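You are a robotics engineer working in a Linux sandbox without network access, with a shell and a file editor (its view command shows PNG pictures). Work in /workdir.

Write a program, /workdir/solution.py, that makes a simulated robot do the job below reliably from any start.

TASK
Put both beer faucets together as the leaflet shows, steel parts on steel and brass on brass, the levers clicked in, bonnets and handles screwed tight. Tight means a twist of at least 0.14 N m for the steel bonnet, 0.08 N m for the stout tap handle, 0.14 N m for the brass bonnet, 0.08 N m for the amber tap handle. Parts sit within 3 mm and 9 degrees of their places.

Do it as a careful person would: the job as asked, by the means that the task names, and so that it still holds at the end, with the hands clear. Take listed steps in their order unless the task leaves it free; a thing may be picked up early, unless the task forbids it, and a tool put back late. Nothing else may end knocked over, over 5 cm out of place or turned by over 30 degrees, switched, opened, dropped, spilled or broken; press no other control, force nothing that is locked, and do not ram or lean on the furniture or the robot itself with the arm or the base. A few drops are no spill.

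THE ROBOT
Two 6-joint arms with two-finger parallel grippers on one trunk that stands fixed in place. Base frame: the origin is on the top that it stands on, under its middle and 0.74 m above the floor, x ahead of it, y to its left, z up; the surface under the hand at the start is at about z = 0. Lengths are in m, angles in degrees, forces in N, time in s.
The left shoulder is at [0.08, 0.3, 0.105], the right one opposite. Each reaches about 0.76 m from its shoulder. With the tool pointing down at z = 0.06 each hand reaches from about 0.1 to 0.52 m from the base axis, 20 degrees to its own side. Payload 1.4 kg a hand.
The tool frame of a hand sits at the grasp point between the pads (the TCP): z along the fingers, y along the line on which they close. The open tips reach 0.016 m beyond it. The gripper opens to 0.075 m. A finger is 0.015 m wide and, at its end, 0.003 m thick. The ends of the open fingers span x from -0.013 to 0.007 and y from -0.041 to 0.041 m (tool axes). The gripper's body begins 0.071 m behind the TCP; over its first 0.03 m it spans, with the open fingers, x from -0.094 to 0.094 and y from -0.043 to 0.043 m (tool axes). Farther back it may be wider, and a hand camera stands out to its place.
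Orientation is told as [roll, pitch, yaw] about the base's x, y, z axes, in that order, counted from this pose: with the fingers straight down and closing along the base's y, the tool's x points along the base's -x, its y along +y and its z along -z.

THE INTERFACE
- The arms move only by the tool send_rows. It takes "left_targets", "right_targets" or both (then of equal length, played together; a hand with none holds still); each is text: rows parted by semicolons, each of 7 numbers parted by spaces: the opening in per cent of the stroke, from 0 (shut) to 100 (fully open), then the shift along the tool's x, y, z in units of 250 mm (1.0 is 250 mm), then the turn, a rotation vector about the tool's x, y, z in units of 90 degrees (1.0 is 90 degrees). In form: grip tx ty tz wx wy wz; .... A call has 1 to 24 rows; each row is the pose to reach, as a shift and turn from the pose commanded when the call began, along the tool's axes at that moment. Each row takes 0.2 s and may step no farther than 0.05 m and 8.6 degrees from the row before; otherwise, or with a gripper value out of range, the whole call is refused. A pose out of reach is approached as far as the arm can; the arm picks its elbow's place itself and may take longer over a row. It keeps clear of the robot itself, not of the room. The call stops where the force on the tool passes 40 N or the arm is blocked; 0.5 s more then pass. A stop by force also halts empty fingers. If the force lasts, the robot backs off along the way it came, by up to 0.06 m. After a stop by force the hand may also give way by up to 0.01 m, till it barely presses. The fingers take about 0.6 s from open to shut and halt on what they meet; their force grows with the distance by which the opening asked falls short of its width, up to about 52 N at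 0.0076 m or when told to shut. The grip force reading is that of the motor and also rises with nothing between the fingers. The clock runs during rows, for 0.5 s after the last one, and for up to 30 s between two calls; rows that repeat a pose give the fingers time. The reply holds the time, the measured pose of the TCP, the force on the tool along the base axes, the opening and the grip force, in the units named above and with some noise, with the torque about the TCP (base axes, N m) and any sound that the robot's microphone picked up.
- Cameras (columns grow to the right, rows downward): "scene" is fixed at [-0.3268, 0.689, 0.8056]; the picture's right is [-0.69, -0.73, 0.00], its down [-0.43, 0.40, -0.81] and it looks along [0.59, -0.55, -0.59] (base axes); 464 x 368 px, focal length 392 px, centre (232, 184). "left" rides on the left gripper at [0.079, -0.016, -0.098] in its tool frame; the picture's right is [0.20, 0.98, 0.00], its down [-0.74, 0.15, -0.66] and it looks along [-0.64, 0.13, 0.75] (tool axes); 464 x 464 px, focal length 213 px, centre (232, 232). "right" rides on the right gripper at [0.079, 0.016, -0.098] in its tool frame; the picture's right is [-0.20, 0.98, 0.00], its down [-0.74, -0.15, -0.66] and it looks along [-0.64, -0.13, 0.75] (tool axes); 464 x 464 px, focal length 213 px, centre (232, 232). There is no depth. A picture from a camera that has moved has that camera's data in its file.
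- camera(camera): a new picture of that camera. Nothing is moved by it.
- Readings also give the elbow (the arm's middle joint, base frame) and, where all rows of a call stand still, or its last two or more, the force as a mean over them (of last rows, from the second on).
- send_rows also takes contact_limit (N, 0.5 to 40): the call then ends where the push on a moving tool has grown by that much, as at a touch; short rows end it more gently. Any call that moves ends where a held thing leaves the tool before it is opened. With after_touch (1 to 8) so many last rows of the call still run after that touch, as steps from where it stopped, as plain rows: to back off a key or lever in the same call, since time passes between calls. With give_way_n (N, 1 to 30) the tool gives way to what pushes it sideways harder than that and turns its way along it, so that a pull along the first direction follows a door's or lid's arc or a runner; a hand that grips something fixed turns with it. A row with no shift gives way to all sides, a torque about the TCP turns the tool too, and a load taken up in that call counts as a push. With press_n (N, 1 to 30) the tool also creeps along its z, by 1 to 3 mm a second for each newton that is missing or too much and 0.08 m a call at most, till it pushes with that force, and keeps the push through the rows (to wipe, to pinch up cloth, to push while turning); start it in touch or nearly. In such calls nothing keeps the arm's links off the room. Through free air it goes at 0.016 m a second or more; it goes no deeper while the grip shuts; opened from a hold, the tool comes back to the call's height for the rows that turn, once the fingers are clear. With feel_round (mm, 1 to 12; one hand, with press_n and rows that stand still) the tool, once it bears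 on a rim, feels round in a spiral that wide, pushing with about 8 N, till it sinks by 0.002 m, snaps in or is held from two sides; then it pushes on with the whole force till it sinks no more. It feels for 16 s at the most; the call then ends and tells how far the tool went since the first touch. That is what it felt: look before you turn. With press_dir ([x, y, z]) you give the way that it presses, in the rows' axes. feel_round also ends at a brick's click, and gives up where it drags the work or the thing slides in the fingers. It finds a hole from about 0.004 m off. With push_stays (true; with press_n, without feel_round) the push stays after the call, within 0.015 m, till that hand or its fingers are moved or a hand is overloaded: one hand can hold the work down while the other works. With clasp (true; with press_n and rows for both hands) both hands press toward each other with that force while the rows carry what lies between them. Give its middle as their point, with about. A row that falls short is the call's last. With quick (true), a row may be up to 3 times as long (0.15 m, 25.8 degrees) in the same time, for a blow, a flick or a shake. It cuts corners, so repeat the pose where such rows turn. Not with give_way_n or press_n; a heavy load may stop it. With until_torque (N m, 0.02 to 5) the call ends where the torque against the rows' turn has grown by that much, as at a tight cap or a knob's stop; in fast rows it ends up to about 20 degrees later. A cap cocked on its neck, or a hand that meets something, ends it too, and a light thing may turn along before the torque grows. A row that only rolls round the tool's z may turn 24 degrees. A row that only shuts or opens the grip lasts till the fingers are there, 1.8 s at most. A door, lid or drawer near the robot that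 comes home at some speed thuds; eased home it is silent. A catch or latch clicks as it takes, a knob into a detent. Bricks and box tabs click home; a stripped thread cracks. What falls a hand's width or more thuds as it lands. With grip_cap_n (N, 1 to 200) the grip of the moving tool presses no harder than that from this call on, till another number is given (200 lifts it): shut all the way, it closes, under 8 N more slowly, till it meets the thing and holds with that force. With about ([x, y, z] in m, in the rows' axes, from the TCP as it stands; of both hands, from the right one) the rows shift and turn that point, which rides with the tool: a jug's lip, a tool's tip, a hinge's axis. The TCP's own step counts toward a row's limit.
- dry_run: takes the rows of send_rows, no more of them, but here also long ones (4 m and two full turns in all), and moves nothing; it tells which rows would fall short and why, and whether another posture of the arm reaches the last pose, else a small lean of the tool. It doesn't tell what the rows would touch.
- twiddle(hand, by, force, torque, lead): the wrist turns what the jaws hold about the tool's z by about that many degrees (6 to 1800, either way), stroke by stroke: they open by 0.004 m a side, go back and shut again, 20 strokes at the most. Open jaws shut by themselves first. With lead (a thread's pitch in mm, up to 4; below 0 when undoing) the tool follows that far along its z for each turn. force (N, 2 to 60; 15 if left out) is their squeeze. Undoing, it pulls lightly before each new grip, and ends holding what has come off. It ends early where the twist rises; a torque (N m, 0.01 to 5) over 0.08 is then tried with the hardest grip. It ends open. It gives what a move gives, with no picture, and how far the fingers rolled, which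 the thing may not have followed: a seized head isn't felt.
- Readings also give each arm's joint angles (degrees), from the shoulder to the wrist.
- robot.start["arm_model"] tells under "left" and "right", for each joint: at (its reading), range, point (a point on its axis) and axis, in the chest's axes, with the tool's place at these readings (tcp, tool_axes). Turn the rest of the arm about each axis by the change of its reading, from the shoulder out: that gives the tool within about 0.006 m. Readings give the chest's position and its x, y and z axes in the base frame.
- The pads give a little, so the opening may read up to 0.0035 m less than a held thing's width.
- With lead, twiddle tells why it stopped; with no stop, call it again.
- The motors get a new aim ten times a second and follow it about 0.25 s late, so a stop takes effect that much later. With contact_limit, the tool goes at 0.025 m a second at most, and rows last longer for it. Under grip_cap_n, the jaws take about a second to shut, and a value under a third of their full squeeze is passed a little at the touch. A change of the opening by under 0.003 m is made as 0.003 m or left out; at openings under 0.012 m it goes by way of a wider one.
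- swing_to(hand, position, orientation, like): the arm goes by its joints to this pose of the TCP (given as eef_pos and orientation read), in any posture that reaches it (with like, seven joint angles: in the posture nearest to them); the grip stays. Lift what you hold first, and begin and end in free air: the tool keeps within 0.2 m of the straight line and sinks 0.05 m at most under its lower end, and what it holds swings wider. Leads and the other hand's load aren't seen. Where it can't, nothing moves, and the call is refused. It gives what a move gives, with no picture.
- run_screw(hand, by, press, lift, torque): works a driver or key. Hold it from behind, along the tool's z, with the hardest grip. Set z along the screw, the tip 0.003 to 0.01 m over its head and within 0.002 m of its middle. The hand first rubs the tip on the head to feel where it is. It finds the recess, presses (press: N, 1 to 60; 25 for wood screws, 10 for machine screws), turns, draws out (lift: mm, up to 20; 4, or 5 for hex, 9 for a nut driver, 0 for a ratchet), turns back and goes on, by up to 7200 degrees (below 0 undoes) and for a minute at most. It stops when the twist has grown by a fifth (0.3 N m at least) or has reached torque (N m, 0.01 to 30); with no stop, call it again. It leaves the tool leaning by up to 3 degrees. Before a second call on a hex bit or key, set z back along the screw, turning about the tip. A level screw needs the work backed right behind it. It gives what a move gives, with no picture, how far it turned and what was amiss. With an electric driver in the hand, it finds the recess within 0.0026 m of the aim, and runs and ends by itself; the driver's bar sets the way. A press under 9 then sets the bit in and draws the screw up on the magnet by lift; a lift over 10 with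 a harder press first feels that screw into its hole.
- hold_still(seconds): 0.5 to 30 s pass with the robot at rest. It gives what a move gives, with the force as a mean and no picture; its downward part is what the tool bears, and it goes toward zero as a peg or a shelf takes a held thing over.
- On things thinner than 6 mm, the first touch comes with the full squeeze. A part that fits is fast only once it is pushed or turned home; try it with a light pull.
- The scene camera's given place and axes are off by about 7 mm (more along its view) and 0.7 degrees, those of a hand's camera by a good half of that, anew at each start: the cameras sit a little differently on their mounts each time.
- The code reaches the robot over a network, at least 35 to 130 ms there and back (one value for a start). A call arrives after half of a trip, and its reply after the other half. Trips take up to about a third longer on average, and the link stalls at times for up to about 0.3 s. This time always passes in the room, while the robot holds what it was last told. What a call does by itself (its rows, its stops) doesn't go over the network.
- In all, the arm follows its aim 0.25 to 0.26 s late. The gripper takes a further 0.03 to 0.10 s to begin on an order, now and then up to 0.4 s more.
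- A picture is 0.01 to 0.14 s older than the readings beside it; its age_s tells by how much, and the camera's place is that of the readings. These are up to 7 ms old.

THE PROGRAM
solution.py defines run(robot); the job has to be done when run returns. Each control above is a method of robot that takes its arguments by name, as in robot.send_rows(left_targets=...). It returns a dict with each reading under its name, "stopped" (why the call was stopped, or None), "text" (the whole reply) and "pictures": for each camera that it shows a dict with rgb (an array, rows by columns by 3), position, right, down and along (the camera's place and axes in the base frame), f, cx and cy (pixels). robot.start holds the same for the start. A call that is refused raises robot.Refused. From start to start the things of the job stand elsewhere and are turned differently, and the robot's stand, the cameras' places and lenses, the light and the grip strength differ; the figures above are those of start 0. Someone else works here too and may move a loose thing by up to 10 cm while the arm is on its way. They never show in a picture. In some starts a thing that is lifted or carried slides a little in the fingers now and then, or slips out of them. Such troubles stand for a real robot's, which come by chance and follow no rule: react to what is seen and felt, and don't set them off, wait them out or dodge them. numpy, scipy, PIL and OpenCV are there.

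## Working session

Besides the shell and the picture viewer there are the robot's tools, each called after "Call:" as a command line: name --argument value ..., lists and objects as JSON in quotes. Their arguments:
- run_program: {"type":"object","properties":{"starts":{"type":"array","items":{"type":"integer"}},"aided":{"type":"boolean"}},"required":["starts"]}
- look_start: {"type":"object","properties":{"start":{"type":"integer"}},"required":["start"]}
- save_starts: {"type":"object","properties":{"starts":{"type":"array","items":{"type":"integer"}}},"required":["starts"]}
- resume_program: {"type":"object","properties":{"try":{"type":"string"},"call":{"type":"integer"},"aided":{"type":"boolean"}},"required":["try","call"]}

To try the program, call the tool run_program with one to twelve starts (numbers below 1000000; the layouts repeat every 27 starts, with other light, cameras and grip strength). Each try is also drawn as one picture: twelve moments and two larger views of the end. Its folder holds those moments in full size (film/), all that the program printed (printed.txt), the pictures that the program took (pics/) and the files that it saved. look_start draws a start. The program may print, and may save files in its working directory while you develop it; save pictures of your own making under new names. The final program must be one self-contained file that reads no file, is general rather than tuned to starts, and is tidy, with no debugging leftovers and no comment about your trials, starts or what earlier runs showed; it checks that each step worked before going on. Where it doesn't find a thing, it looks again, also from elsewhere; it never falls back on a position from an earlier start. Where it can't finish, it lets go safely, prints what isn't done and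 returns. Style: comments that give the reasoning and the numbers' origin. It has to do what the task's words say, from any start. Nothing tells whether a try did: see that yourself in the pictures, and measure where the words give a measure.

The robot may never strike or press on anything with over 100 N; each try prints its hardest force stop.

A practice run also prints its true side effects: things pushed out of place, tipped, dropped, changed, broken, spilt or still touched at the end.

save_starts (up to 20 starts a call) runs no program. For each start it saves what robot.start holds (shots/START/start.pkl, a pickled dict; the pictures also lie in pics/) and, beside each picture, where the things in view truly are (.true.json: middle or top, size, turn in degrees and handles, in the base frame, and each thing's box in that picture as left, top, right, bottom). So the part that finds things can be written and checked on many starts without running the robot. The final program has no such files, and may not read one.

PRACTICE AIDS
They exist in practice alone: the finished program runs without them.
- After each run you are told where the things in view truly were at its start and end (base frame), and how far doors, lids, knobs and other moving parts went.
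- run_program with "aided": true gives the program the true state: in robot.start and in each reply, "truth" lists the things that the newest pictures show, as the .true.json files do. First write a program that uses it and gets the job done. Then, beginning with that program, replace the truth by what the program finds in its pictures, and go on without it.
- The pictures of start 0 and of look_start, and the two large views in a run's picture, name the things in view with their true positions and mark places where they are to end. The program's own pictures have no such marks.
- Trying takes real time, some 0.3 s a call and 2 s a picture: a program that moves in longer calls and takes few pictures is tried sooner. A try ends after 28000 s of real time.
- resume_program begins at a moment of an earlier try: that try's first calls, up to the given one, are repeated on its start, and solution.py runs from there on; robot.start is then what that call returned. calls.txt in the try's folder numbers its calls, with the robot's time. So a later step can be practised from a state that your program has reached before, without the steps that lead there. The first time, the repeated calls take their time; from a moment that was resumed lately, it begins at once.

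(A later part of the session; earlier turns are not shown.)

```bash
cd /workdir; cat src/d_arm.py
```

```text
# ======================================================================================
# One arm: its calibrated model, its moves and its camera
# ======================================================================================

STROKE = 0.075
ROW_SHIFT, ROW_TURN = 0.04, 8 * DEG  # a little under the interface's limits for one row

# What self-calibration estimates for each arm, and how large each error may be: the
# camera's mount (shift, turn), the joints' zeros, the foot (shift, tilt), the links' give.
MOUNT, ZEROS, FOOT_SHIFT, FOOT_TILT, GIVE = (slice(0, 6), slice(6, 12), slice(12, 15),
                                             slice(15, 17), slice(17, 23))
ERROR_SPREAD = np.r_[[4 * MM] * 3, [0.4 * DEG] * 3, [2 * DEG] * 6, [2.5 * MM] * 3,
                     [1 * DEG] * 2, [0.1] * 6]
# Half the play in each gear: a link trails its motor by this much. What then remains
# unexplained in a single pose is JOINT_NOISE.
PLAY = np.array([0.125, 0.03, 0.02, 0.02, 0.045, 0.025]) * DEG
JOINT_NOISE = np.array([0.07, 0.025, 0.03, 0.035, 0.035, 0.025]) * DEG
# Friction holds a motor this far short of its aim.
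FRICTION = np.array([0.25, 0.42, 0.42, 0.36, 0.38, 0.25]) * DEG
# A swing that dies away leaves each joint in the middle of its friction band.
DITHER = np.outer([1, -1, 0.9, -0.8, 0.7, -0.6, 0.4, 0], [0.7, 1, -1, 1, -1, 0.7]) * 0.55 * DEG
STIFFNESS = np.array([80.0, 80.0, 80.0, 10.0, 10.0, 10.0])  # N m per radian behind the aim
ROLL_FRICTION = 0.066  # N m that the roll joint needs to turn an empty hand
NO_LOAD = np.zeros((0, 4))


class Trouble(Exception):
    """A step went wrong; the caller may try again another way."""


def true_pose(side, motors, errors, trail=0.0):
    """Where the tool truly is at these motor angles."""
    q = motors + errors[ZEROS] + sag(side, motors) * (1 + errors[GIVE]) + trail
    tcp, axes = forward(side, q)
    tilt, foot = from_rotvec(np.r_[errors[FOOT_TILT], 0]), arm_foot(side) * [1, 1, 0]
    return (tcp - foot) @ tilt.T + foot + errors[FOOT_SHIFT], tilt @ axes


def true_camera(side, motors, errors, trail=0.0):
    tcp, axes = true_pose(side, motors, errors, trail)
    place, turned = camera_mount(side, errors[MOUNT])
    return tcp + axes @ place, axes @ turned


class Arm:
    def __init__(self, robot, side):
        self.robot, self.side = robot, side
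        self.name = "left" if side > 0 else "right"
        self.errors = np.zeros(len(ERROR_SPREAD))
        self.trail = np.zeros(6)
        self.motors = None
        self.read(robot.start)
        self.aim = self.motors.copy()
        self.opening = STROKE
        self.refused = np.zeros((0, 6))  # postures in which the robot would meet itself
        self.load = NO_LOAD  # balls that cover a held thing, in the tool frame
        self.heard = []

    def read(self, reply):
        told = Rotation.from_euler("xyz", reply[self.name + "_orientation"], degrees=True)
        motors = inverse(self.side, np.array(reply[self.name + "_eef_pos"], float),
                         told.as_matrix() @ FINGERS_DOWN)
        if not np.isfinite(motors).all():
            motors = np.delete(reply[self.name + "_joint angles"], 2) * DEG
        if self.motors is not None:
            self.trail = np.clip(self.trail - (motors - self.motors), -PLAY, PLAY)
        self.motors, self.reply = motors, reply
        self.width = reply[self.name + "_grip_width"]
        self.force = np.array(reply[self.name + "_wrist_force"], float)

    def pose(self):
        return true_pose(self.side, self.motors, self.errors, self.trail)

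    def motors_for(self, tcp, axes):
        """Motor angles that truly bring the tool to these poses; NaN where out of reach."""
        tilt = from_rotvec(np.r_[self.errors[FOOT_TILT], 0])
        foot = arm_foot(self.side) * [1, 1, 0]
        q = inverse(self.side, (tcp - foot - self.errors[FOOT_SHIFT]) @ tilt + foot, tilt.T @ axes)
        q = q - self.errors[ZEROS]
        return q - sag(self.side, q - sag(self.side, q)) * (1 + self.errors[GIVE])

    def rows(self, aims):
        origin, origin_axes = forward(self.side, self.aim)
        tcps, axes = forward(self.side, aims)
        turns = to_rotvec(origin_axes.T @ axes)
        for k in range(1, len(turns)):
            if np.linalg.norm(turns[k] - turns[k - 1]) > np.pi:  # go on past half a turn
                turns[k] -= 2 * np.pi * unit(turns[k])
        rows = np.c_[np.full(len(aims), 100 * np.clip(self.opening / STROKE, 0, 1)),
                     (tcps - origin) @ origin_axes / 0.25, turns / (np.pi / 2)]
        return {self.name + "_targets": "; ".join(" ".join(f"{value:.6f}" for value in row)
                                                  for row in rows)}

    def balks_at(self, path):
        """The first posture on this path that the robot would refuse to take, or None."""
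        knots = np.r_[[self.aim], path]
        lengths = np.r_[0, np.cumsum(abs(np.diff(knots, axis=0)).max(1) + 1e-6)]
        count = int(np.clip(lengths[-1] / (6 * DEG), 1, 24 - len(path)))
        stops = np.union1d(np.linspace(0, lengths[-1], count + 1), lengths)[1:]
        aims = np.stack([np.interp(stops, lengths, joint) for joint in knots.T], 1)
        try:
            row = re.search(r"fall short: row (\d+)", self.robot.dry_run(**self.rows(aims))["text"])
        except self.robot.Refused:
            return None  # too long to be tried at once; the move itself will tell
        return aims[int(row.group(1)) - 1] if row else None

    def play(self, aims, opening=None, **options):
        """Sends motor aims as rows, one each. Gives the reason for a stop, or None."""
        aims = np.atleast_2d(aims)
        if opening is not None:
            self.opening = opening
        for first in range(0, len(aims), 24):
            batch = aims[first:first + 24]
            try:
                reply = self.robot.send_rows(**self.rows(batch), **options)
            except self.robot.Refused as refusal:
                raise Trouble(f"a move was refused ({refusal})") from refusal
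            for aim in batch:
                # Follow each motor through its friction to know on which side the play lies.
                motors = np.clip(self.motors, aim - FRICTION, aim + FRICTION)
                self.trail = np.clip(self.trail - (motors - self.motors), -PLAY, PLAY)
                self.motors = motors
            self.read(reply)
            self.heard.append(str(reply.get("heard", "")))
            fell_short = next((key for key in reply if "out of reach" in key), None)
            if reply["stopped"] or fell_short:
                self.aim = self.motors.copy()
                return reply["stopped"] or fell_short
            self.aim = batch[-1].copy()
        return None

    def follow(self, path, opening=None, pace=1.0, rest=1, **options):
        """Moves through these motor angles, in rows no longer than `pace` times the limit."""
        aims, last = [], self.aim
        for goal in np.atleast_2d(path):
            tcps, axes = forward(self.side, np.linspace(last, goal, 21))
            turns = np.linalg.norm(to_rotvec(axes[:-1].transpose(0, 2, 1) @ axes[1:]), axis=1)
            shifts = np.linalg.norm(np.diff(tcps, axis=0), axis=1)
            count = int(np.ceil(20 * max(shifts.max() / ROW_SHIFT, turns.max() / ROW_TURN) / pace))
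            aims += list(np.linspace(last, goal, max(count, 1) + 1)[1:])
            last = goal
        return self.play(aims + [last] * rest, opening, **options)

    def pushing(self, motors, force):
        """Aims that make the fingertips push with this force (a vector) at these motor angles."""
        tcps, axes = forward(self.side, motors[..., None, :] + 1e-6 * np.eye(7, 6, -1))
        work = ((tcps + 0.015 * axes[..., 2]) * force[..., None, :]).sum(-1)
        return motors + (work[..., 1:] - work[..., :1]) / 1e-6 / STIFFNESS

    def trace(self, tcps, axes, force=0 * UP):
        """Moves through close poses, each motor's aim leading by as much as friction holds it."""
        path = self.motors_for(tcps, axes)
        lead = FRICTION * np.clip(np.diff(np.r_[[self.motors], path], axis=0) / (0.04 * DEG), -1, 1)
        aims = self.pushing(path, force) + lead
        if joint_room(aims).min() < 0:
            raise Trouble("a pose is out of reach")
        stop = self.play(aims)
        if stop:
            raise Trouble(f"the {self.name} hand was stopped: {stop}")

    def glide(self, tcp, axes, step=4 * MM):
        """Moves along a straight line, by `step` (and 0.6 degrees for each mm of it) a row."""
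        start, start_axes = true_pose(self.side, self.motors, self.errors)
        spin = to_rotvec(axes @ start_axes.T)
        count = int(max(np.linalg.norm(tcp - start), np.linalg.norm(spin) / DEG / 0.6 * MM) / step) + 1
        share = np.arange(1, count + 1)[:, None] / count
        self.trace(start + share * (tcp - start), from_rotvec(share * spin) @ start_axes)

    def shift(self, way):
        tcp, axes = self.pose()
        self.glide(tcp + way, axes)

    def settle(self, tcp, axes, point, tolerance):
        """Shakes the joints loose till a point of the tool frame is where this pose puts it."""
        goal, bias = self.motors_for(tcp, axes), np.zeros(6)
        for attempt in range(6):
            now, now_axes = self.pose()
            if np.linalg.norm((now - tcp + (now_axes - axes) @ point) * [1, 1, 0.5]) < tolerance:
                break
            if attempt:
                bias -= 0.5 * (self.motors - goal)
            self.play(goal + bias + DITHER * (-1)**attempt)

    def lean_on(self, force):
        """Builds up a push on what the hand holds or touches."""
        self.play(np.linspace(self.aim, self.pushing(self.motors, force), 7)[1:])

    def relax(self):
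        """Takes the push off whatever the hand touches, so that it won't jump when let go."""
        self.follow([self.motors], pace=0.5)

    def open(self, opening):
        self.play([self.aim] * 2, opening)

    def shut(self, force):
        self.play([self.aim] * 2, 0.0, grip_cap_n=force)

    def look(self):
        """A new picture of the hand camera, posed by the calibrated model."""
        return self.posed(self.robot.camera(camera=self.name)["pictures"][self.name])

    def posed(self, picture):
        view = View(picture)
        view.side, view.motors, view.trail = self.side, self.motors.copy(), self.trail.copy()
        view.opening = self.width
        return self.repose(view)

    def repose(self, view):
        view.place, view.axes = true_camera(self.side, view.motors, self.errors, view.trail)
        view.blocked = gripper_mask(view, camera_mount(self.side, self.errors[MOUNT]), view.opening)
        return view


# ======================================================================================
# The room: what stands where, and paths that keep clear of it
# ======================================================================================

LITTER = 30 * MM  # nothing loose is higher than a lying handle (28 mm)


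class Room:
    def __init__(self, arms):
        self.arms = arms
        self.solids = {}
        self.place_robot()
        self.random = np.random.default_rng(0)

    def place_robot(self):
        self.solids["robot"] = MAST + [
            solid for side, arm in self.arms.items()
            for solid in foot_solids((arm_foot(side) + arm.errors[FOOT_SHIFT]) * [1, 1, 0])]

    def distance(self, points, ignore=(), beyond=0.05):
        """Distance of points from the nearest solid; exact only up to `beyond`."""
        flat = points.reshape(-1, 3)
        nearest = np.full(len(flat), beyond + 0.1)
        for name, solids in self.solids.items():
            for solid in solids if name not in ignore else ():
                extent = (abs(solid.axes) @ solid.half[[0, -2, -1]]) + solid.pad + beyond
                near = np.flatnonzero(abs(flat[:, 0] - solid.middle[0]) < extent[0])
                near = near[(abs(flat[near, 1:] - solid.middle[1:]) < extent[1:]).all(1)]
                nearest[near] = np.minimum(nearest[near], solid.distance(flat[near]))
        return nearest.reshape(points.shape[:-1])

    def balls(self, arm, motors, opening=None, load=None):
        hand = hand_balls(arm.side, max(arm.opening, arm.width) if opening is None else opening)
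        hand = np.concatenate([hand, arm.load if load is None else load])
        tcp, axes = true_pose(arm.side, motors, arm.errors)
        links, radii = link_balls(arm.side, motors)
        places = tcp[..., None, :] + hand[:, :3] @ axes.swapaxes(-1, -2)
        return np.concatenate([links, places], -2), np.r_[radii, hand[:, 3]]

    def clearance(self, arm, motors, opening=None, load=None, ignore=(), working=False):
        """The least gap between the arm, with what it holds, and all else, for each posture.

        On its way the arm keeps above whatever may lie about. While `working` its fingertips
        may reach the table, and the other arm is taken to be out of the way.
        """
        motors = np.atleast_2d(motors)
        gaps = np.full(len(motors), -1.0)
        usable = joint_room(motors) > 0.7 * DEG
        if not usable.any():
            return gaps
        places, radii = self.balls(arm, motors[usable], opening, load)
        # The upper arm stands on its foot, so it counts only as an obstacle for the hand.
        upper, lower, hand = slice(0, 4), slice(4, None), slice(8, None)
        floor = np.where(radii < 5 * MM, -5 * MM, 0) if working else np.full(len(radii), LITTER)
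        gap = np.minimum(self.distance(places[:, lower], ignore, 0.09),
                         places[:, lower, 2] - floor[lower])
        own = np.linalg.norm(places[:, hand, None] - places[:, None, upper], axis=-1)
        gap = np.minimum((gap - radii[lower]).min(1),
                         (own - radii[hand, None] - radii[upper]).min((1, 2)))
        for posture in arm.refused:
            gap = np.minimum(gap, 0.25 * (np.linalg.norm(motors[usable] - posture, axis=1) - 5 * DEG))
        other = self.arms[-arm.side]
        theirs, their_radii = self.balls(other, other.motors)
        if working:
            theirs, their_radii = theirs[:1], their_radii[:1]
        squares = ((places**2).sum(-1)[..., None] + (theirs**2).sum(-1) - 2 * places @ theirs.T)
        apart = (np.sqrt(np.maximum(squares, 0)) - their_radii).min(-1) - radii
        # The robot keeps its arms apart by itself, and would cut a move short to do so.
        gaps[usable] = np.minimum(gap, apart.min(1) - 0.015)
        return gaps

    def route(self, arm, goal, margin=0.015):
        """Way points in motor angles from the arm's place to the goal (RRT-Connect)."""
        ends = np.clip([arm.aim, goal], JOINT_MIN + 1 * DEG, JOINT_MAX - 1 * DEG)
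        # An end that lies close to something may be left no closer than it is.
        end_gaps = np.minimum(self.clearance(arm, ends), margin) - 1.5 * MM

        def free(a, b):
            steps = np.linspace(a, b, int(abs(b - a).max() / (1.5 * DEG)) + 2)
            away = abs(steps[:, None] - ends).max(-1)
            needed = np.minimum(end_gaps + 0.05 * np.maximum(away - 2 * DEG, 0), margin).min(1)
            return all((self.clearance(arm, steps[k::4]) >= needed[k::4]).all()
                       for k in (2, 0, 1, 3) if k < len(steps))

        if free(*ends):
            return [goal]
        trees = [([end], [None]) for end in ends]
        low = np.maximum(np.minimum(ends.min(0), [-20 * DEG] * 6) - 25 * DEG, JOINT_MIN)
        high = np.minimum(ends.max(0) + 25 * DEG, JOINT_MAX)
        low[2:5] = np.maximum(ends.min(0)[2:5] - 45 * DEG, JOINT_MIN[2:5])
        for attempt in range(1500):
            target = self.random.uniform(low, high)
            reached = []
            for nodes, parents in trees if attempt % 2 else trees[::-1]:
                nearest = int(np.linalg.norm(np.array(nodes) - target, axis=1).argmin())
                if not reached:
                    way = target - nodes[nearest]
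                    stride = self.random.uniform(5, 30) * DEG
                    target = nodes[nearest] + way * min(1, stride / abs(way).max())
                if not free(nodes[nearest], target):
                    break
                nodes.append(target)
                parents.append(nearest)
                reached.append(target)
            if len(reached) == 2:
                break
        else:
            raise Trouble("no free way for the arm")
        halves = []
        for nodes, parents in trees:
            at, half = len(nodes) - 1, []
            while at is not None:
                half.append(nodes[at])
                at = parents[at]
            halves.append(half)
        path, short = halves[0][::-1] + halves[1][1:], []
        while len(path) > 1:
            skip = next(k for k in range(len(path) - 1, 0, -1) if k == 1 or free(path[0], path[k]))
            path = path[skip:]
            short.append(path[0])
        return short

    def travel(self, arm, goal, opening=None, pace=1.0):
        """Moves to the goal. The robot keeps more room to itself than the balls do, so ask it."""
        if opening is not None:
            arm.opening = opening
        arm.refused = arm.refused[:0]
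        try:
            for _ in range(8):
                path = self.route(arm, goal)
                refused = arm.balks_at(path)
                if refused is None:
                    break
                if abs(refused - goal).max() < 4 * DEG:
                    raise Trouble("the arm would meet the robot there")
                arm.refused = np.r_[arm.refused, [refused]]
            else:
                raise Trouble("no way past the robot itself")
        finally:
            arm.refused = arm.refused[:0]
        stop = arm.follow(path, pace=pace)
        if stop:
            raise Trouble(f"the {arm.name} arm was stopped on its way: {stop}")

    def viewpoints(self, arm, target, distances, slants, count=4000, margin=0.02, spot=(232, 125)):
        """Free postures from which the hand camera has the target near a pixel clear of the jaws.

        `slants` bound the ray's angle from straight down. Gives motor angles and camera places.
        """
        facing = self.random.uniform(-np.pi, np.pi, count)
        slant = self.random.uniform(*slants, count)
        rays = heading(facing) * np.sin(slant)[:, None] - UP * np.cos(slant)[:, None]
        eyes = target - rays * self.random.uniform(*distances, (count, 1))
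        place, turned = camera_mount(arm.side, arm.errors[MOUNT])
        in_tool = axes_about(turned @ [(spot[0] - 232) / 213, (spot[1] - 232) / 213, 1])
        spin = self.random.uniform(-np.pi, np.pi, count)
        axes = turn(2, facing) @ turn(1, np.pi - slant) @ turn(2, spin) @ in_tool.T
        motors = arm.motors_for(eyes - axes @ place, axes)
        keep = np.flatnonzero((joint_room(motors) > 4 * DEG) & (abs(motors[:, 4] - np.pi / 2) < 1.15))
        keep = keep[:300]
        keep = keep[self.clearance(arm, motors[keep]) > margin]
        return motors[keep], eyes[keep]

    def in_sight(self, arm, motors, eyes, target, ignore=()):
        """Whether neither a solid nor the arm itself stands between each eye and the target."""
        rays = eyes[:, None] + np.linspace(0.1, 0.93, 16)[:, None] * (target - eyes)[:, None]
        places, radii = link_balls(arm.side, motors)
        own = np.linalg.norm(rays[:, :, None] - places[:, None, :8], axis=-1) - radii[:8]
        return (self.distance(rays, ignore).min(1) > 2 * MM) & (own.min((1, 2)) > 0)

    def visit(self, arm, postures, merit):
        """Goes to the best of these postures that can be reached; tells whether there was one."""
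        for k in np.argsort(-merit)[:4]:
            try:
                self.travel(arm, postures[k])
                return True
            except Trouble:
                continue
        return False

    def park(self, arm):
        """Takes the hand to its own side, above the boards and short of the cards."""
        goal = arm.motors_for(np.array([0.28, 0.36 * arm.side, 0.2]),
                              tool_axes(10 * DEG * arm.side, 30 * DEG))
        if abs(arm.motors - goal).max() > 3 * DEG:
            self.travel(arm, goal)
```

```bash
cd /workdir; cat src/e_calib.py; cat src/f_find.py
```

```text
# ======================================================================================
# Self-calibration. The readings are off by degrees, the fits allow half a millimetre. So
# each hand camera measures its own mount on the fingers, and its arm's errors on the stand.
# ======================================================================================

STAND_GUESS = np.array([0.27, 0.0, 0.0])  # x, y, yaw: midway between the arms
STAND_SPREAD = np.array([0.1, 0.1, 20 * DEG])


def stand_frame(stand):
    return np.array([stand[0], stand[1], 0.0]), turn(2, stand[2])


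def nudged(pose, twist, pivot):
    """A pose turned about the pivot by twist[3:] and shifted by twist[:3]."""
    turned = from_rotvec(twist[3:])
    return pivot + turned @ (pose[0] - pivot) + twist[:3], turned @ pose[1]


def twist_between(a, b, pivot):
    turned = b[1] @ a[1].T
    return np.r_[b[0] - pivot - turned @ (a[0] - pivot), to_rotvec(turned)]


def fit_mount(side, views, start=None):
    """The camera's mount error, from the open fingers' outlines in these pictures."""
    edges = finger_edges(STROKE)
    views = [copy.copy(view) for view in views]
    for view in views:
        view.blocked = np.zeros_like(view.blocked)
    if start is None:
        steps = np.arange(-13, 13.1, 1.3) * MM
        shifts = np.stack(np.meshgrid(steps, steps, steps), -1).reshape(-1, 1, 3)
        merit = 0
        for view in views:
            normals = edges.in_picture(view, camera_mount(side))[1]
            pixels = view.pixels(edges.points - shifts, camera_mount(side))
            grey = view.rgb.mean(-1)
            step = sample(grey, pixels + 2 * normals) - sample(grey, pixels - 2 * normals)
            merit = merit + np.clip(step, -25, 25).sum(1)
        start = np.r_[shifts[merit.argmax(), 0], 0, 0, 0]

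    def model(x):
        return [(view, camera_mount(side, x), edges,
                 lambda y, view=view: view.pixels(edges.points, camera_mount(side, y)))
                for view in views]

    return fit_edges(model, ERROR_SPREAD[MOUNT], [3, 2, 1.5], start)


def find_labels(view):
    """The stand's pose that puts its two white labels on bright patches framed by dark."""
    inner = np.array([(x, y, 0) for x in (-7, 7) for y in (-24, -8, 8, 24)]) * MM
    outer = np.array([(x, y, 0) for x in (-19, 19) for y in (-24, -8, 8, 24)]
                     + [(0, -43, 0), (0, 43, 0)]) * MM
    xs, ys = np.arange(-0.1, 0.1, 3 * MM), np.arange(-0.13, 0.13, 4 * MM)
    places = np.stack(np.meshgrid(xs, ys, [0]), -1).reshape(-1, 1, 3) + STAND_GUESS * [1, 1, 0]
    grey = cv2.GaussianBlur(view.rgb.mean(-1), (0, 0), 1)
    best = (-np.inf, None)
    for yaw in np.arange(-24, 25, 3) * DEG:
        merit = np.inf
        for side in (-1, 1):
            bright, dark = (sample(grey, view.pixels(
                places + (points + LABEL_MIDDLE * [1, side, 1]) @ turn(2, yaw).T))
                for points in (inner, outer))
            merit = np.minimum(merit, bright.mean(1) - dark.mean(1) - dark.std(1) - bright.std(1))
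        best = max(best, (merit.max(), (*places[merit.argmax(), 0, :2], yaw)))
    return np.array(best[1])


class Calibration:
    PIVOT = np.array([0.0, 0.0, 0.1])

    def __init__(self, arms):
        self.arms = arms
        self.stand = STAND_GUESS.copy()
        self.sightings = []
        self.mounts = {}

    def in_stand(self, pose, stand):
        place, axes = stand_frame(stand)
        return (pose[0] - place) @ axes, axes.T @ pose[1]

    def joint_twists(self, view, errors):
        """How the camera moves in the stand's frame with each joint, as 6 columns."""
        poses = [self.in_stand(true_camera(view.side, view.motors + step, errors), self.stand)
                 for step in 1e-5 * np.eye(7, 6, -1)]
        return np.stack([twist_between(poses[0], pose, self.PIVOT) for pose in poses[1:]], 1) / 1e-5

    def sight(self, view, rough=False, reaches=(7, 5, 3, 2, 1.5)):
        """Fits the camera's pose to the stand's edges and keeps it if it fits well."""
        guess = self.in_stand((view.place, view.axes), find_labels(view) if rough else self.stand)

        def model(x):
            pose = nudged(guess, x, self.PIVOT)
            edges = stand_edges(pose[0])
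            return [(view, pose, edges,
                     lambda y: view.pixels(edges.points, nudged(guess, y, self.PIVOT)))]

        spread = [8 * MM] * 3 + [3 * DEG] * 3 if rough else [4 * MM] * 3 + [1 * DEG] * 3
        fit = fit_edges(model, spread, (14, 10, 10) + reaches if rough else reaches)
        good = fit.share > 0.6 and fit.count > 60
        if good:
            self.sightings.append((view, nudged(guess, fit.x, self.PIVOT), fit.information))
        return good

    def solve(self):
        """Finds the stand's pose and both arms' errors from all that was seen so far."""
        sides = (1, -1)
        weights = []
        for view, _, information in self.sightings:
            noise = self.joint_twists(view, self.arms[view.side].errors) * JOINT_NOISE
            variance = np.linalg.inv(information + np.eye(6)) + noise @ noise.T
            weights.append(np.linalg.cholesky(np.linalg.inv(variance)).T)
        spread = np.r_[STAND_SPREAD, ERROR_SPREAD, ERROR_SPREAD]
        prior = np.r_[STAND_GUESS, np.zeros(2 * len(ERROR_SPREAD))]

        def misfits(scaled):
            x = prior + scaled * spread
            errors = dict(zip(sides, x[3:].reshape(2, -1)))
            out = [scaled]
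            for side in sides:
                mine = [k for k, seen in enumerate(self.sightings) if seen[0].side == side]
                if side in self.mounts:
                    mount, weight = self.mounts[side]
                    out.append(weight @ (errors[side][MOUNT] - mount))
                if mine:
                    views = [self.sightings[k][0] for k in mine]
                    cameras = true_camera(side, np.array([view.motors for view in views]),
                                          errors[side], np.array([view.trail for view in views]))
                    for k, camera in zip(mine, zip(*cameras)):
                        out.append(weights[k] @ twist_between(
                            self.sightings[k][1], self.in_stand(camera, x[:3]), self.PIVOT))
            return np.concatenate(out)

        now = np.r_[self.stand, self.arms[1].errors, self.arms[-1].errors]
        found = least_squares(misfits, (now - prior) / spread, loss="soft_l1", f_scale=2,
                              max_nfev=12)
        x = prior + found.x * spread
        self.stand = x[:3]
        for side, errors in zip(sides, x[3:].reshape(2, -1)):
            self.arms[side].errors = errors
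        return found

    def measure_mount(self, arm, views):
        known = self.mounts.get(arm.side)
        fit = fit_mount(arm.side, views, known and known[0])
        if fit.share < 0.5:
            return False
        # All pictures show the same outline, so more of them don't beat the model's own error.
        variance = np.linalg.inv(fit.information + np.diag(ERROR_SPREAD[MOUNT]**-2))
        variance += np.diag([0.1 * MM] * 3 + [0] * 3)**2
        self.mounts[arm.side] = fit.x, np.linalg.cholesky(np.linalg.inv(variance)).T
        if known is None:
            arm.errors[MOUNT] = fit.x
        return True


# ======================================================================================
# Finding things. Colours are judged against the green mat in the same picture, which
# takes out each camera's exposure and colour cast.
# ======================================================================================

GREY_FROM_MAT = np.array([0.2, 0.12])  # log red/green and blue/green of anything colourless
PAINTS = ("grey", "white", "black", "brass", "red", "blue")


def ramp(x, zero, one):
    return np.clip((x - zero) / (one - zero), 0, 1)


def paint(view, mat):
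    """Gives the view a share of each paint for each pixel; returns the mat's log colour."""
    logs = np.log(cv2.GaussianBlur(view.rgb, (0, 0), 0.5) + 8)
    light, tint = logs[..., 1], logs[..., ::2] - logs[..., 1:2]
    pixels = np.stack(np.meshgrid(*[np.arange(4.0, side, 6) for side in light.shape[::-1]]), -1)
    on_table = level_distance(view.on_level(pixels, 0), STAND_GUESS) < 0.5
    colours = sample(np.dstack([light, tint]), pixels[on_table & view.shows(pixels)])
    if mat is None:
        colours = colours[(colours[:, 1] < -0.07) & (colours[:, 2] < -0.05)]
    else:
        colours = colours[np.linalg.norm(colours[:, 1:] - mat[1:], axis=1) < 0.07]
    if len(colours) > 150:
        mat = np.median(colours, 0)
    elif mat is None:
        raise Trouble("the mat isn't in view")
    light, tint = light - mat[0], tint - mat[1:]
    red, blue = tint[..., 0], tint[..., 1]
    # The ramps run from the mat's and grey's scatter to the lower quartile of each material.
    paints = {"brass": ramp(-blue, 0.08, 0.5), "blue": ramp(blue - red, 0.1, 0.65),
              "red": ramp(red, 0.35, 0.8) * ramp(blue, -0.4, -0.25)}
    paints["grey"] = (ramp(tint @ GREY_FROM_MAT / (GREY_FROM_MAT @ GREY_FROM_MAT), 0.1, 0.9)
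                      * ramp(sum(paints.values()), 0.5, 0))
    paints["white"] = paints["grey"] * ramp(light, -0.1, 0.2)
    paints["black"] = paints["grey"] * ramp(light, -0.05, -0.7)
    view.paints = np.dstack([255 * paints[name] for name in PAINTS]).astype(np.uint8)
    return mat


class Part:
    """A thing to be fitted. `foot` and `axis` tell where it lies, as far as that is known."""

    def __init__(self, name, shape, paints, mirrors=False):
        self.name, self.shape, self.mirrors = name, shape, mirrors
        self.paints = [PAINTS.index(name) for name in paints]
        self.is_rod = shape.length > 0.03
        self.foot = self.axis = None
        self.faucet = None  # once it is on one

    def lowest(self):
        """The height of the part's lowest point."""
        heights, radii = self.shape.profile.T
        slant = np.hypot(*self.axis[:2])
        return (self.foot[2] + heights * self.axis[2] - radii * slant).min()

    def middle(self):
        return self.foot + self.shape.length / 2 * self.axis

    def solids(self):
        ends = {LEVER: (0, 6.5, 21, 60.8), HANDLE: (0, 15, 45, 75, 104)}.get(self.shape)
        ends = np.array(ends) * MM if ends else (0, self.shape.length)
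        return [Solid.rod(self.foot + low * self.axis, self.foot + high * self.axis,
                          self.shape.radius_at(np.linspace(low, high, 9)).max())
                for low, high in zip(ends, ends[1:])]

    def share(self, paints):
        return np.minimum(paints[..., self.paints].sum(-1, dtype=np.float32) / 255, 1)

    def outline(self, view, foot, axes):
        eye = (view.place - foot) @ axes
        spacing = 1.5 * np.linalg.norm(eye) / view.f
        edges = (self.shape.horizon(eye, axes[2], spacing) if self.mirrors
                 else self.shape.edges(eye, spacing))
        # In a picture of its own paint a part is bright; in full colour any step will do.
        return Edges(edges.points, edges.tangents, edges.outward, 0 if view.rgb.ndim == 3 else -1)

    def fit(self, views, foot, axis, shifts, turns, reaches, frame=np.eye(3), by_paint=True):
        """Refines a pose. Gives it with the contrast (0 to 1) along its outline in each view.

        `shifts` and `turns` are the pose's spreads along and about the axes of `frame`.
        """
        if by_paint:
            views = [view.showing(100 * self.share(view.paints)) for view in views]
        pivot = self.shape.length / 2 * UP
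        middle, start = foot + pivot[2] * axis, axes_about(axis)

        def pose(x):
            axes = from_rotvec(frame @ x[3:6]) @ start
            return middle + frame @ x[:3] - axes @ pivot, axes

        def placed(edges, x):
            # Blur swells or shrinks an outline all round; x[6] takes that up.
            return Edges(edges.points + x[6] * edges.outward, edges.tangents, edges.outward,
                         edges.polarity).moved(*pose(x))

        def model(x):
            return [(view, None, placed(edges, x),
                     lambda y, view=view, edges=edges: view.pixels(placed(edges, y).points))
                    for view in views for edges in [self.outline(view, *pose(x))]]

        spread = np.r_[np.ones(3) * shifts, np.ones(3) * turns + 1e-5, 0.15 * MM]
        x = fit_edges(model, spread, reaches).x
        contrasts = [contrast_along(view, *edges.in_picture(view)) for view, _, edges, _ in model(x)]
        return pose(x)[0], pose(x)[1][:, 2], np.array(contrasts)

    def seek(self, views, foot, axis, frame):
        """Like fit, against any background, for a part that may have slid or pivoted in the jaws.

        It is sought within 9 mm and 18 degrees in the x-z plane of `frame`.
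        """
        middle, best = foot + self.shape.length / 2 * axis, (-np.inf, foot, axis)
        slides = np.stack(np.meshgrid(np.arange(-9, 9.1, 1.2), 0, np.arange(-9, 9.1, 1.2)), -1)
        slides = slides.reshape(-1, 3) * MM @ frame.T
        for angle in np.arange(-18, 18.1, 1.5) * DEG:
            turned = from_rotvec(angle * frame[:, 1]) @ axis
            place, axes = middle - self.shape.length / 2 * turned, axes_about(turned)
            # Of outlines that show alike, the one nearer to the old pose is the likelier.
            scores = -0.1 * abs(angle) - 3 * np.linalg.norm(slides, axis=1)
            for view in views:
                edges = self.outline(view, place, axes).moved(place, axes)[::2]
                scores += np.nan_to_num(contrast_along(
                    view, view.pixels(edges.points + slides[:, None]), edges.in_picture(view)[1]))
            best = max(best, (scores.max(), place + slides[scores.argmax()], turned),
                       key=lambda pose: pose[0])
        return self.fit(views, *best[1:], 2 * MM, 2 * DEG, (3, 2, 1.5, 1.5), by_paint=False)


def contrast_along(view, pixels, normals):
    """The mean step (0 to 1) across outlines; NaN where too little of one is in view."""
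    seen = view.shows(pixels)
    step = sample(view.rgb, pixels - 1.2 * normals) - sample(view.rgb, pixels + 1.8 * normals)
    step = np.tanh(np.linalg.norm(step, axis=-1) / 50) if view.rgb.ndim == 3 else step / 100
    return (step * seen).sum(-1) / np.where(seen.mean(-1) > 0.3, seen.sum(-1), np.nan)


def make_parts():
    """The twelve parts, the larger of each colour first."""
    return [Part("amber handle", HANDLE, ("red", "brass")), Part("stout handle", HANDLE, ("black",)),
            Part("brass bonnet", BONNET, ("brass",)), Part("brass lever", LEVER, ("brass",)),
            Part("brass collar", COLLAR, ("brass",)),
            Part("first cup", CUP, ("blue",)), Part("second cup", CUP, ("blue",)),
            Part("steel bonnet", BONNET, ("grey",), True), Part("steel lever", LEVER, ("grey",), True),
            Part("first seat", SEAT, ("grey",)), Part("second seat", SEAT, ("grey",)),
            Part("steel collar", COLLAR, ("grey",), True)]


class Map:
    """Paints on level planes, averaged over views. What lies in a plane adds up sharply."""

    CELL = 1.3 * MM
    CORNER, SIZE = np.array([-0.07, -0.54]), (831, 531)  # rows run along x, columns along y

    def __init__(self, views):
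        self.views, self.levels = views, {}
        rows, columns = np.indices(self.SIZE[::-1])
        self.points = np.dstack([self.CORNER + self.CELL * np.dstack([rows, columns]), 0 * rows])

    def level(self, z):
        """The mean paints (0 to 255) in this plane, and how well each cell was seen."""
        if z not in self.levels:
            total = np.zeros(self.SIZE[::-1] + (len(PAINTS) + 1,), np.float32)
            for view in self.views:
                pixels = np.indices(view.blocked.shape)[::-1].transpose(1, 2, 0)
                steep = np.maximum(-view.rays(pixels)[..., 2], 0)
                # Steep rays smear tall things least; near ones show most detail.
                weight = steep**7 * (0.25 / view.place[2])**3 * view.shows(pixels)
                layers = np.dstack([view.paints * weight[..., None], weight]).astype(np.float32)
                to_plane = np.c_[[0, self.CELL, 0], [self.CELL, 0, 0],
                                 np.r_[self.CORNER, z] - view.place]
                camera = np.c_[view.f * np.eye(3, 2), np.r_[view.centre, 1]] @ view.axes.T
                for first in (0, 4):
                    total[..., first:first + 4] += cv2.warpPerspective(
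                        layers[..., first:first + 4], camera @ to_plane, self.SIZE,
                        flags=cv2.INTER_LINEAR | cv2.WARP_INVERSE_MAP)
            self.levels[z] = total[..., :-1] / np.maximum(total[..., -1:], 0.01), total[..., -1]
        return self.levels[z]

    def cells(self, points):
        return (points[:, 1::-1] - self.CORNER[::-1]) / self.CELL

    def footprint(self, solids, margin):
        mask = np.zeros(self.SIZE[::-1], np.uint8)
        for solid in solids:
            cells = self.cells(solid.hull(margin))
            cv2.fillConvexPoly(mask, cv2.convexHull((4 * cells).astype(np.int32)), 1, shift=2)
        return mask > 0

    def match(self, image, depth, reach, yaws, count):
        """The best places and yaws for a footprint in an image of shares.

        depth(x, y) tells how far a point lies within the footprint. A match is filled inside
        and empty in a band around; cells that are NaN count as undecided.
        """
        undecided = np.isnan(image).astype(np.float32)
        image = np.nan_to_num(image, nan=0.35).astype(np.float32)
        side = int(reach / self.CELL) + 5
        x, y = self.CELL * (np.indices((2 * side + 1,) * 2) - side)
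        best, best_yaw = np.full(image.shape, -1.0), np.zeros(image.shape)
        for yaw in yaws:
            inside = depth(x * np.cos(yaw) + y * np.sin(yaw), y * np.cos(yaw) - x * np.sin(yaw))
            core, band = inside > 0, (inside < -2 * MM) & (inside > -6 * MM)
            score = cv2.filter2D(image, -1, core / core.sum() - 0.7 * band / band.sum())
            score[cv2.filter2D(undecided, -1, core / core.sum()) > 0.7] = 0
            best_yaw[score > best] = yaw
            best = np.maximum(best, score)
        found = []
        for _ in range(count):
            cell = np.unravel_index(best.argmax(), best.shape)
            found.append((best[cell], self.points[cell], best_yaw[cell]))
            best[level_distance(self.points, self.points[cell]) < max(reach, 12 * MM)] = -1
        return found

    def best_views(self, point, count):
        """Near views of the point, from directions as different as may be."""
        views = [view for view in self.views if view.shows(view.pixels(point), 10)
                 and (point - view.place) @ view.axes[:, 2] > 0]
        ways = np.array([view.place - point for view in views]).reshape(-1, 3)
        merit, chosen = np.sqrt(abs(unit(ways)[:, 2])) / np.linalg.norm(ways, axis=1), []
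        for _ in range(min(count, len(views))):
            chosen.append(merit.argmax())
            merit *= np.minimum(np.linalg.norm(unit(ways) - unit(ways[chosen[-1]]), axis=1), 0.5)**0.3
        return [views[k] for k in chosen]


BOARD_HALF = np.array([60, 35, 5]) * MM


def find_boards(map_, known):
    """Solids for each drying board: its slab, its socket and its peg."""
    paints, _ = map_.level(10 * MM)
    white = paints[..., PAINTS.index("white")] / 255
    white[map_.footprint(known, 0)] = 0
    boards = []
    for score, middle, yaw in map_.match(
            white, lambda x, y: np.minimum(BOARD_HALF[0] - abs(x), BOARD_HALF[1] - abs(y)),
            0.07, np.arange(0, 180, 2) * DEG, 2):
        if score > 0.45:
            # The socket's shaded bore tells that end from the peg's.
            ends = [middle + 30 * MM * heading(yaw + flip) for flip in (0, np.pi)]
            socket, peg = sorted(ends, key=lambda end: white[
                level_distance(map_.points, end) < 13 * MM].mean())
            boards.append([Solid(middle + BOARD_HALF * UP, BOARD_HALF, turn(2, yaw)),
                           Solid.rod(socket, socket + 27 * MM * UP, 14 * MM),
                           Solid.rod(peg, peg + 27 * MM * UP, 6 * MM)])
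    return boards


def find_cards(map_):
    """The footprints of the leaflet and the card, which stand at the table's far side."""
    paints, seen = map_.level(2 * MM)
    taken = ((paints[..., [0, 3, 4, 5]].sum(-1) > 150) & (seen > 0.01)).astype(np.uint8)
    taken = cv2.morphologyEx(taken, cv2.MORPH_CLOSE, np.ones((3, 3)))
    taken = cv2.morphologyEx(taken, cv2.MORPH_OPEN,
                             cv2.getStructuringElement(cv2.MORPH_ELLIPSE, (27, 27)))
    count, labels = cv2.connectedComponents(taken)
    cards = []
    for label in range(1, count):
        points = map_.points[labels == label]
        if points[:, 0].max() < 0.58:  # a board or the stand: cards run on past the map's edge
            continue
        hull = points[cv2.convexHull(points[:, :2].astype(np.float32), returnPoints=False)[:, 0]]
        sides = np.roll(hull, -1, 0) - hull
        # Going round the hull anticlockwise, its front runs toward -y.
        front = (-sides[:, 1] - abs(sides[:, 0])).argmax()
        axes = turn(2, azimuth(sides[front]) + np.pi / 2)
        local = (points - hull[front]) @ axes
        across = local[local[:, 0] < 0.04, 1]
        low, high = across.min() - 0.01, across.max() + 0.01
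        low, high = (low, high + 0.3) if hull[front, 1] > 0 else (low - 0.3, high)
        cards.append(Solid.box((0, low, 0), (0.3, high, 2 * MM)).moved(hull[front], axes))
    return cards


def card_solid(footprint):
    """The room that a card takes: 0.3 m high, and leaning back by more than 15 degrees."""
    depth, width, _ = footprint.half
    return Solid.box((0, -width, -0.1), (0.3, width, 0.31)).moved(
        footprint.middle - depth * footprint.axes[:, 0], footprint.axes @ turn(1, 15 * DEG))


def find_part(map_, part, known, background):
    """The best pose for this part outside the known solids, led by its contrast.

    `background` names, by paint, the solids that have that paint themselves.
    """
    shape, guesses = part.shape, []
    alike = map_.footprint(background.get(PAINTS[part.paints[0]], []), 1.5 * MM)
    heights = {HANDLE: (13, 22), LEVER: (9, 17)}.get(shape, [shape.length / MM])
    for z in np.array(heights).round() * MM:
        paints, seen = map_.level(z)
        image = part.share(paints)
        image[(seen < 0.01) | alike | map_.footprint(known, 1.5 * MM)] = np.nan
        if part.is_rod:
            def depth(x, y):
                return np.minimum(shape.radius_at(x + shape.length / 2) - abs(y) - 0.8 * MM,
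                                  shape.length / 2 - abs(x))
            found = map_.match(image, depth, shape.length / 2, np.arange(0, 360, 6) * DEG, 3)
            guesses += [(score, middle + (z - 2 * MM) * UP - shape.length / 2 * axis, axis)
                        for score, middle, yaw in found for axis in (heading(yaw), -heading(yaw))]
        else:
            def depth(x, y):
                off = np.hypot(x, y)
                return np.where(off < 5 * MM, -1 * MM, shape.radius - off)
            found = map_.match(image, depth, shape.radius, [0], 5)
            guesses += [(score, middle, UP) for score, middle, _ in found]
    best = (0.0, None, None)
    enough = max(0.12, 0.4 * max(guess[0] for guess in guesses))
    for score, foot, axis in guesses:
        views = map_.best_views(foot + shape.length / 2 * axis, 6)
        if score > enough and views:
            spread = (4 * MM, 6 * DEG) if part.is_rod else ([2 * MM, 2 * MM, 0.5 * MM], 0)
            foot, axis, contrasts = part.fit(views, foot, axis, *spread, (4, 3, 3, 2, 1.5))
            spine = foot + np.linspace(0, shape.length, 9)[:, None] * axis
            if all(solid.distance(spine[4]) > 0 for solid in known):
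                # An outline that a fixture of the same paint could lend it counts half.
                lent = sample(alike.astype(np.float32), map_.cells(spine)).mean()
                contrast = np.median(np.nan_to_num(contrasts)) * (1 - lent**2 / 2)
                best = max(best, (contrast, foot, axis), key=lambda pose: pose[0])
    return best
```

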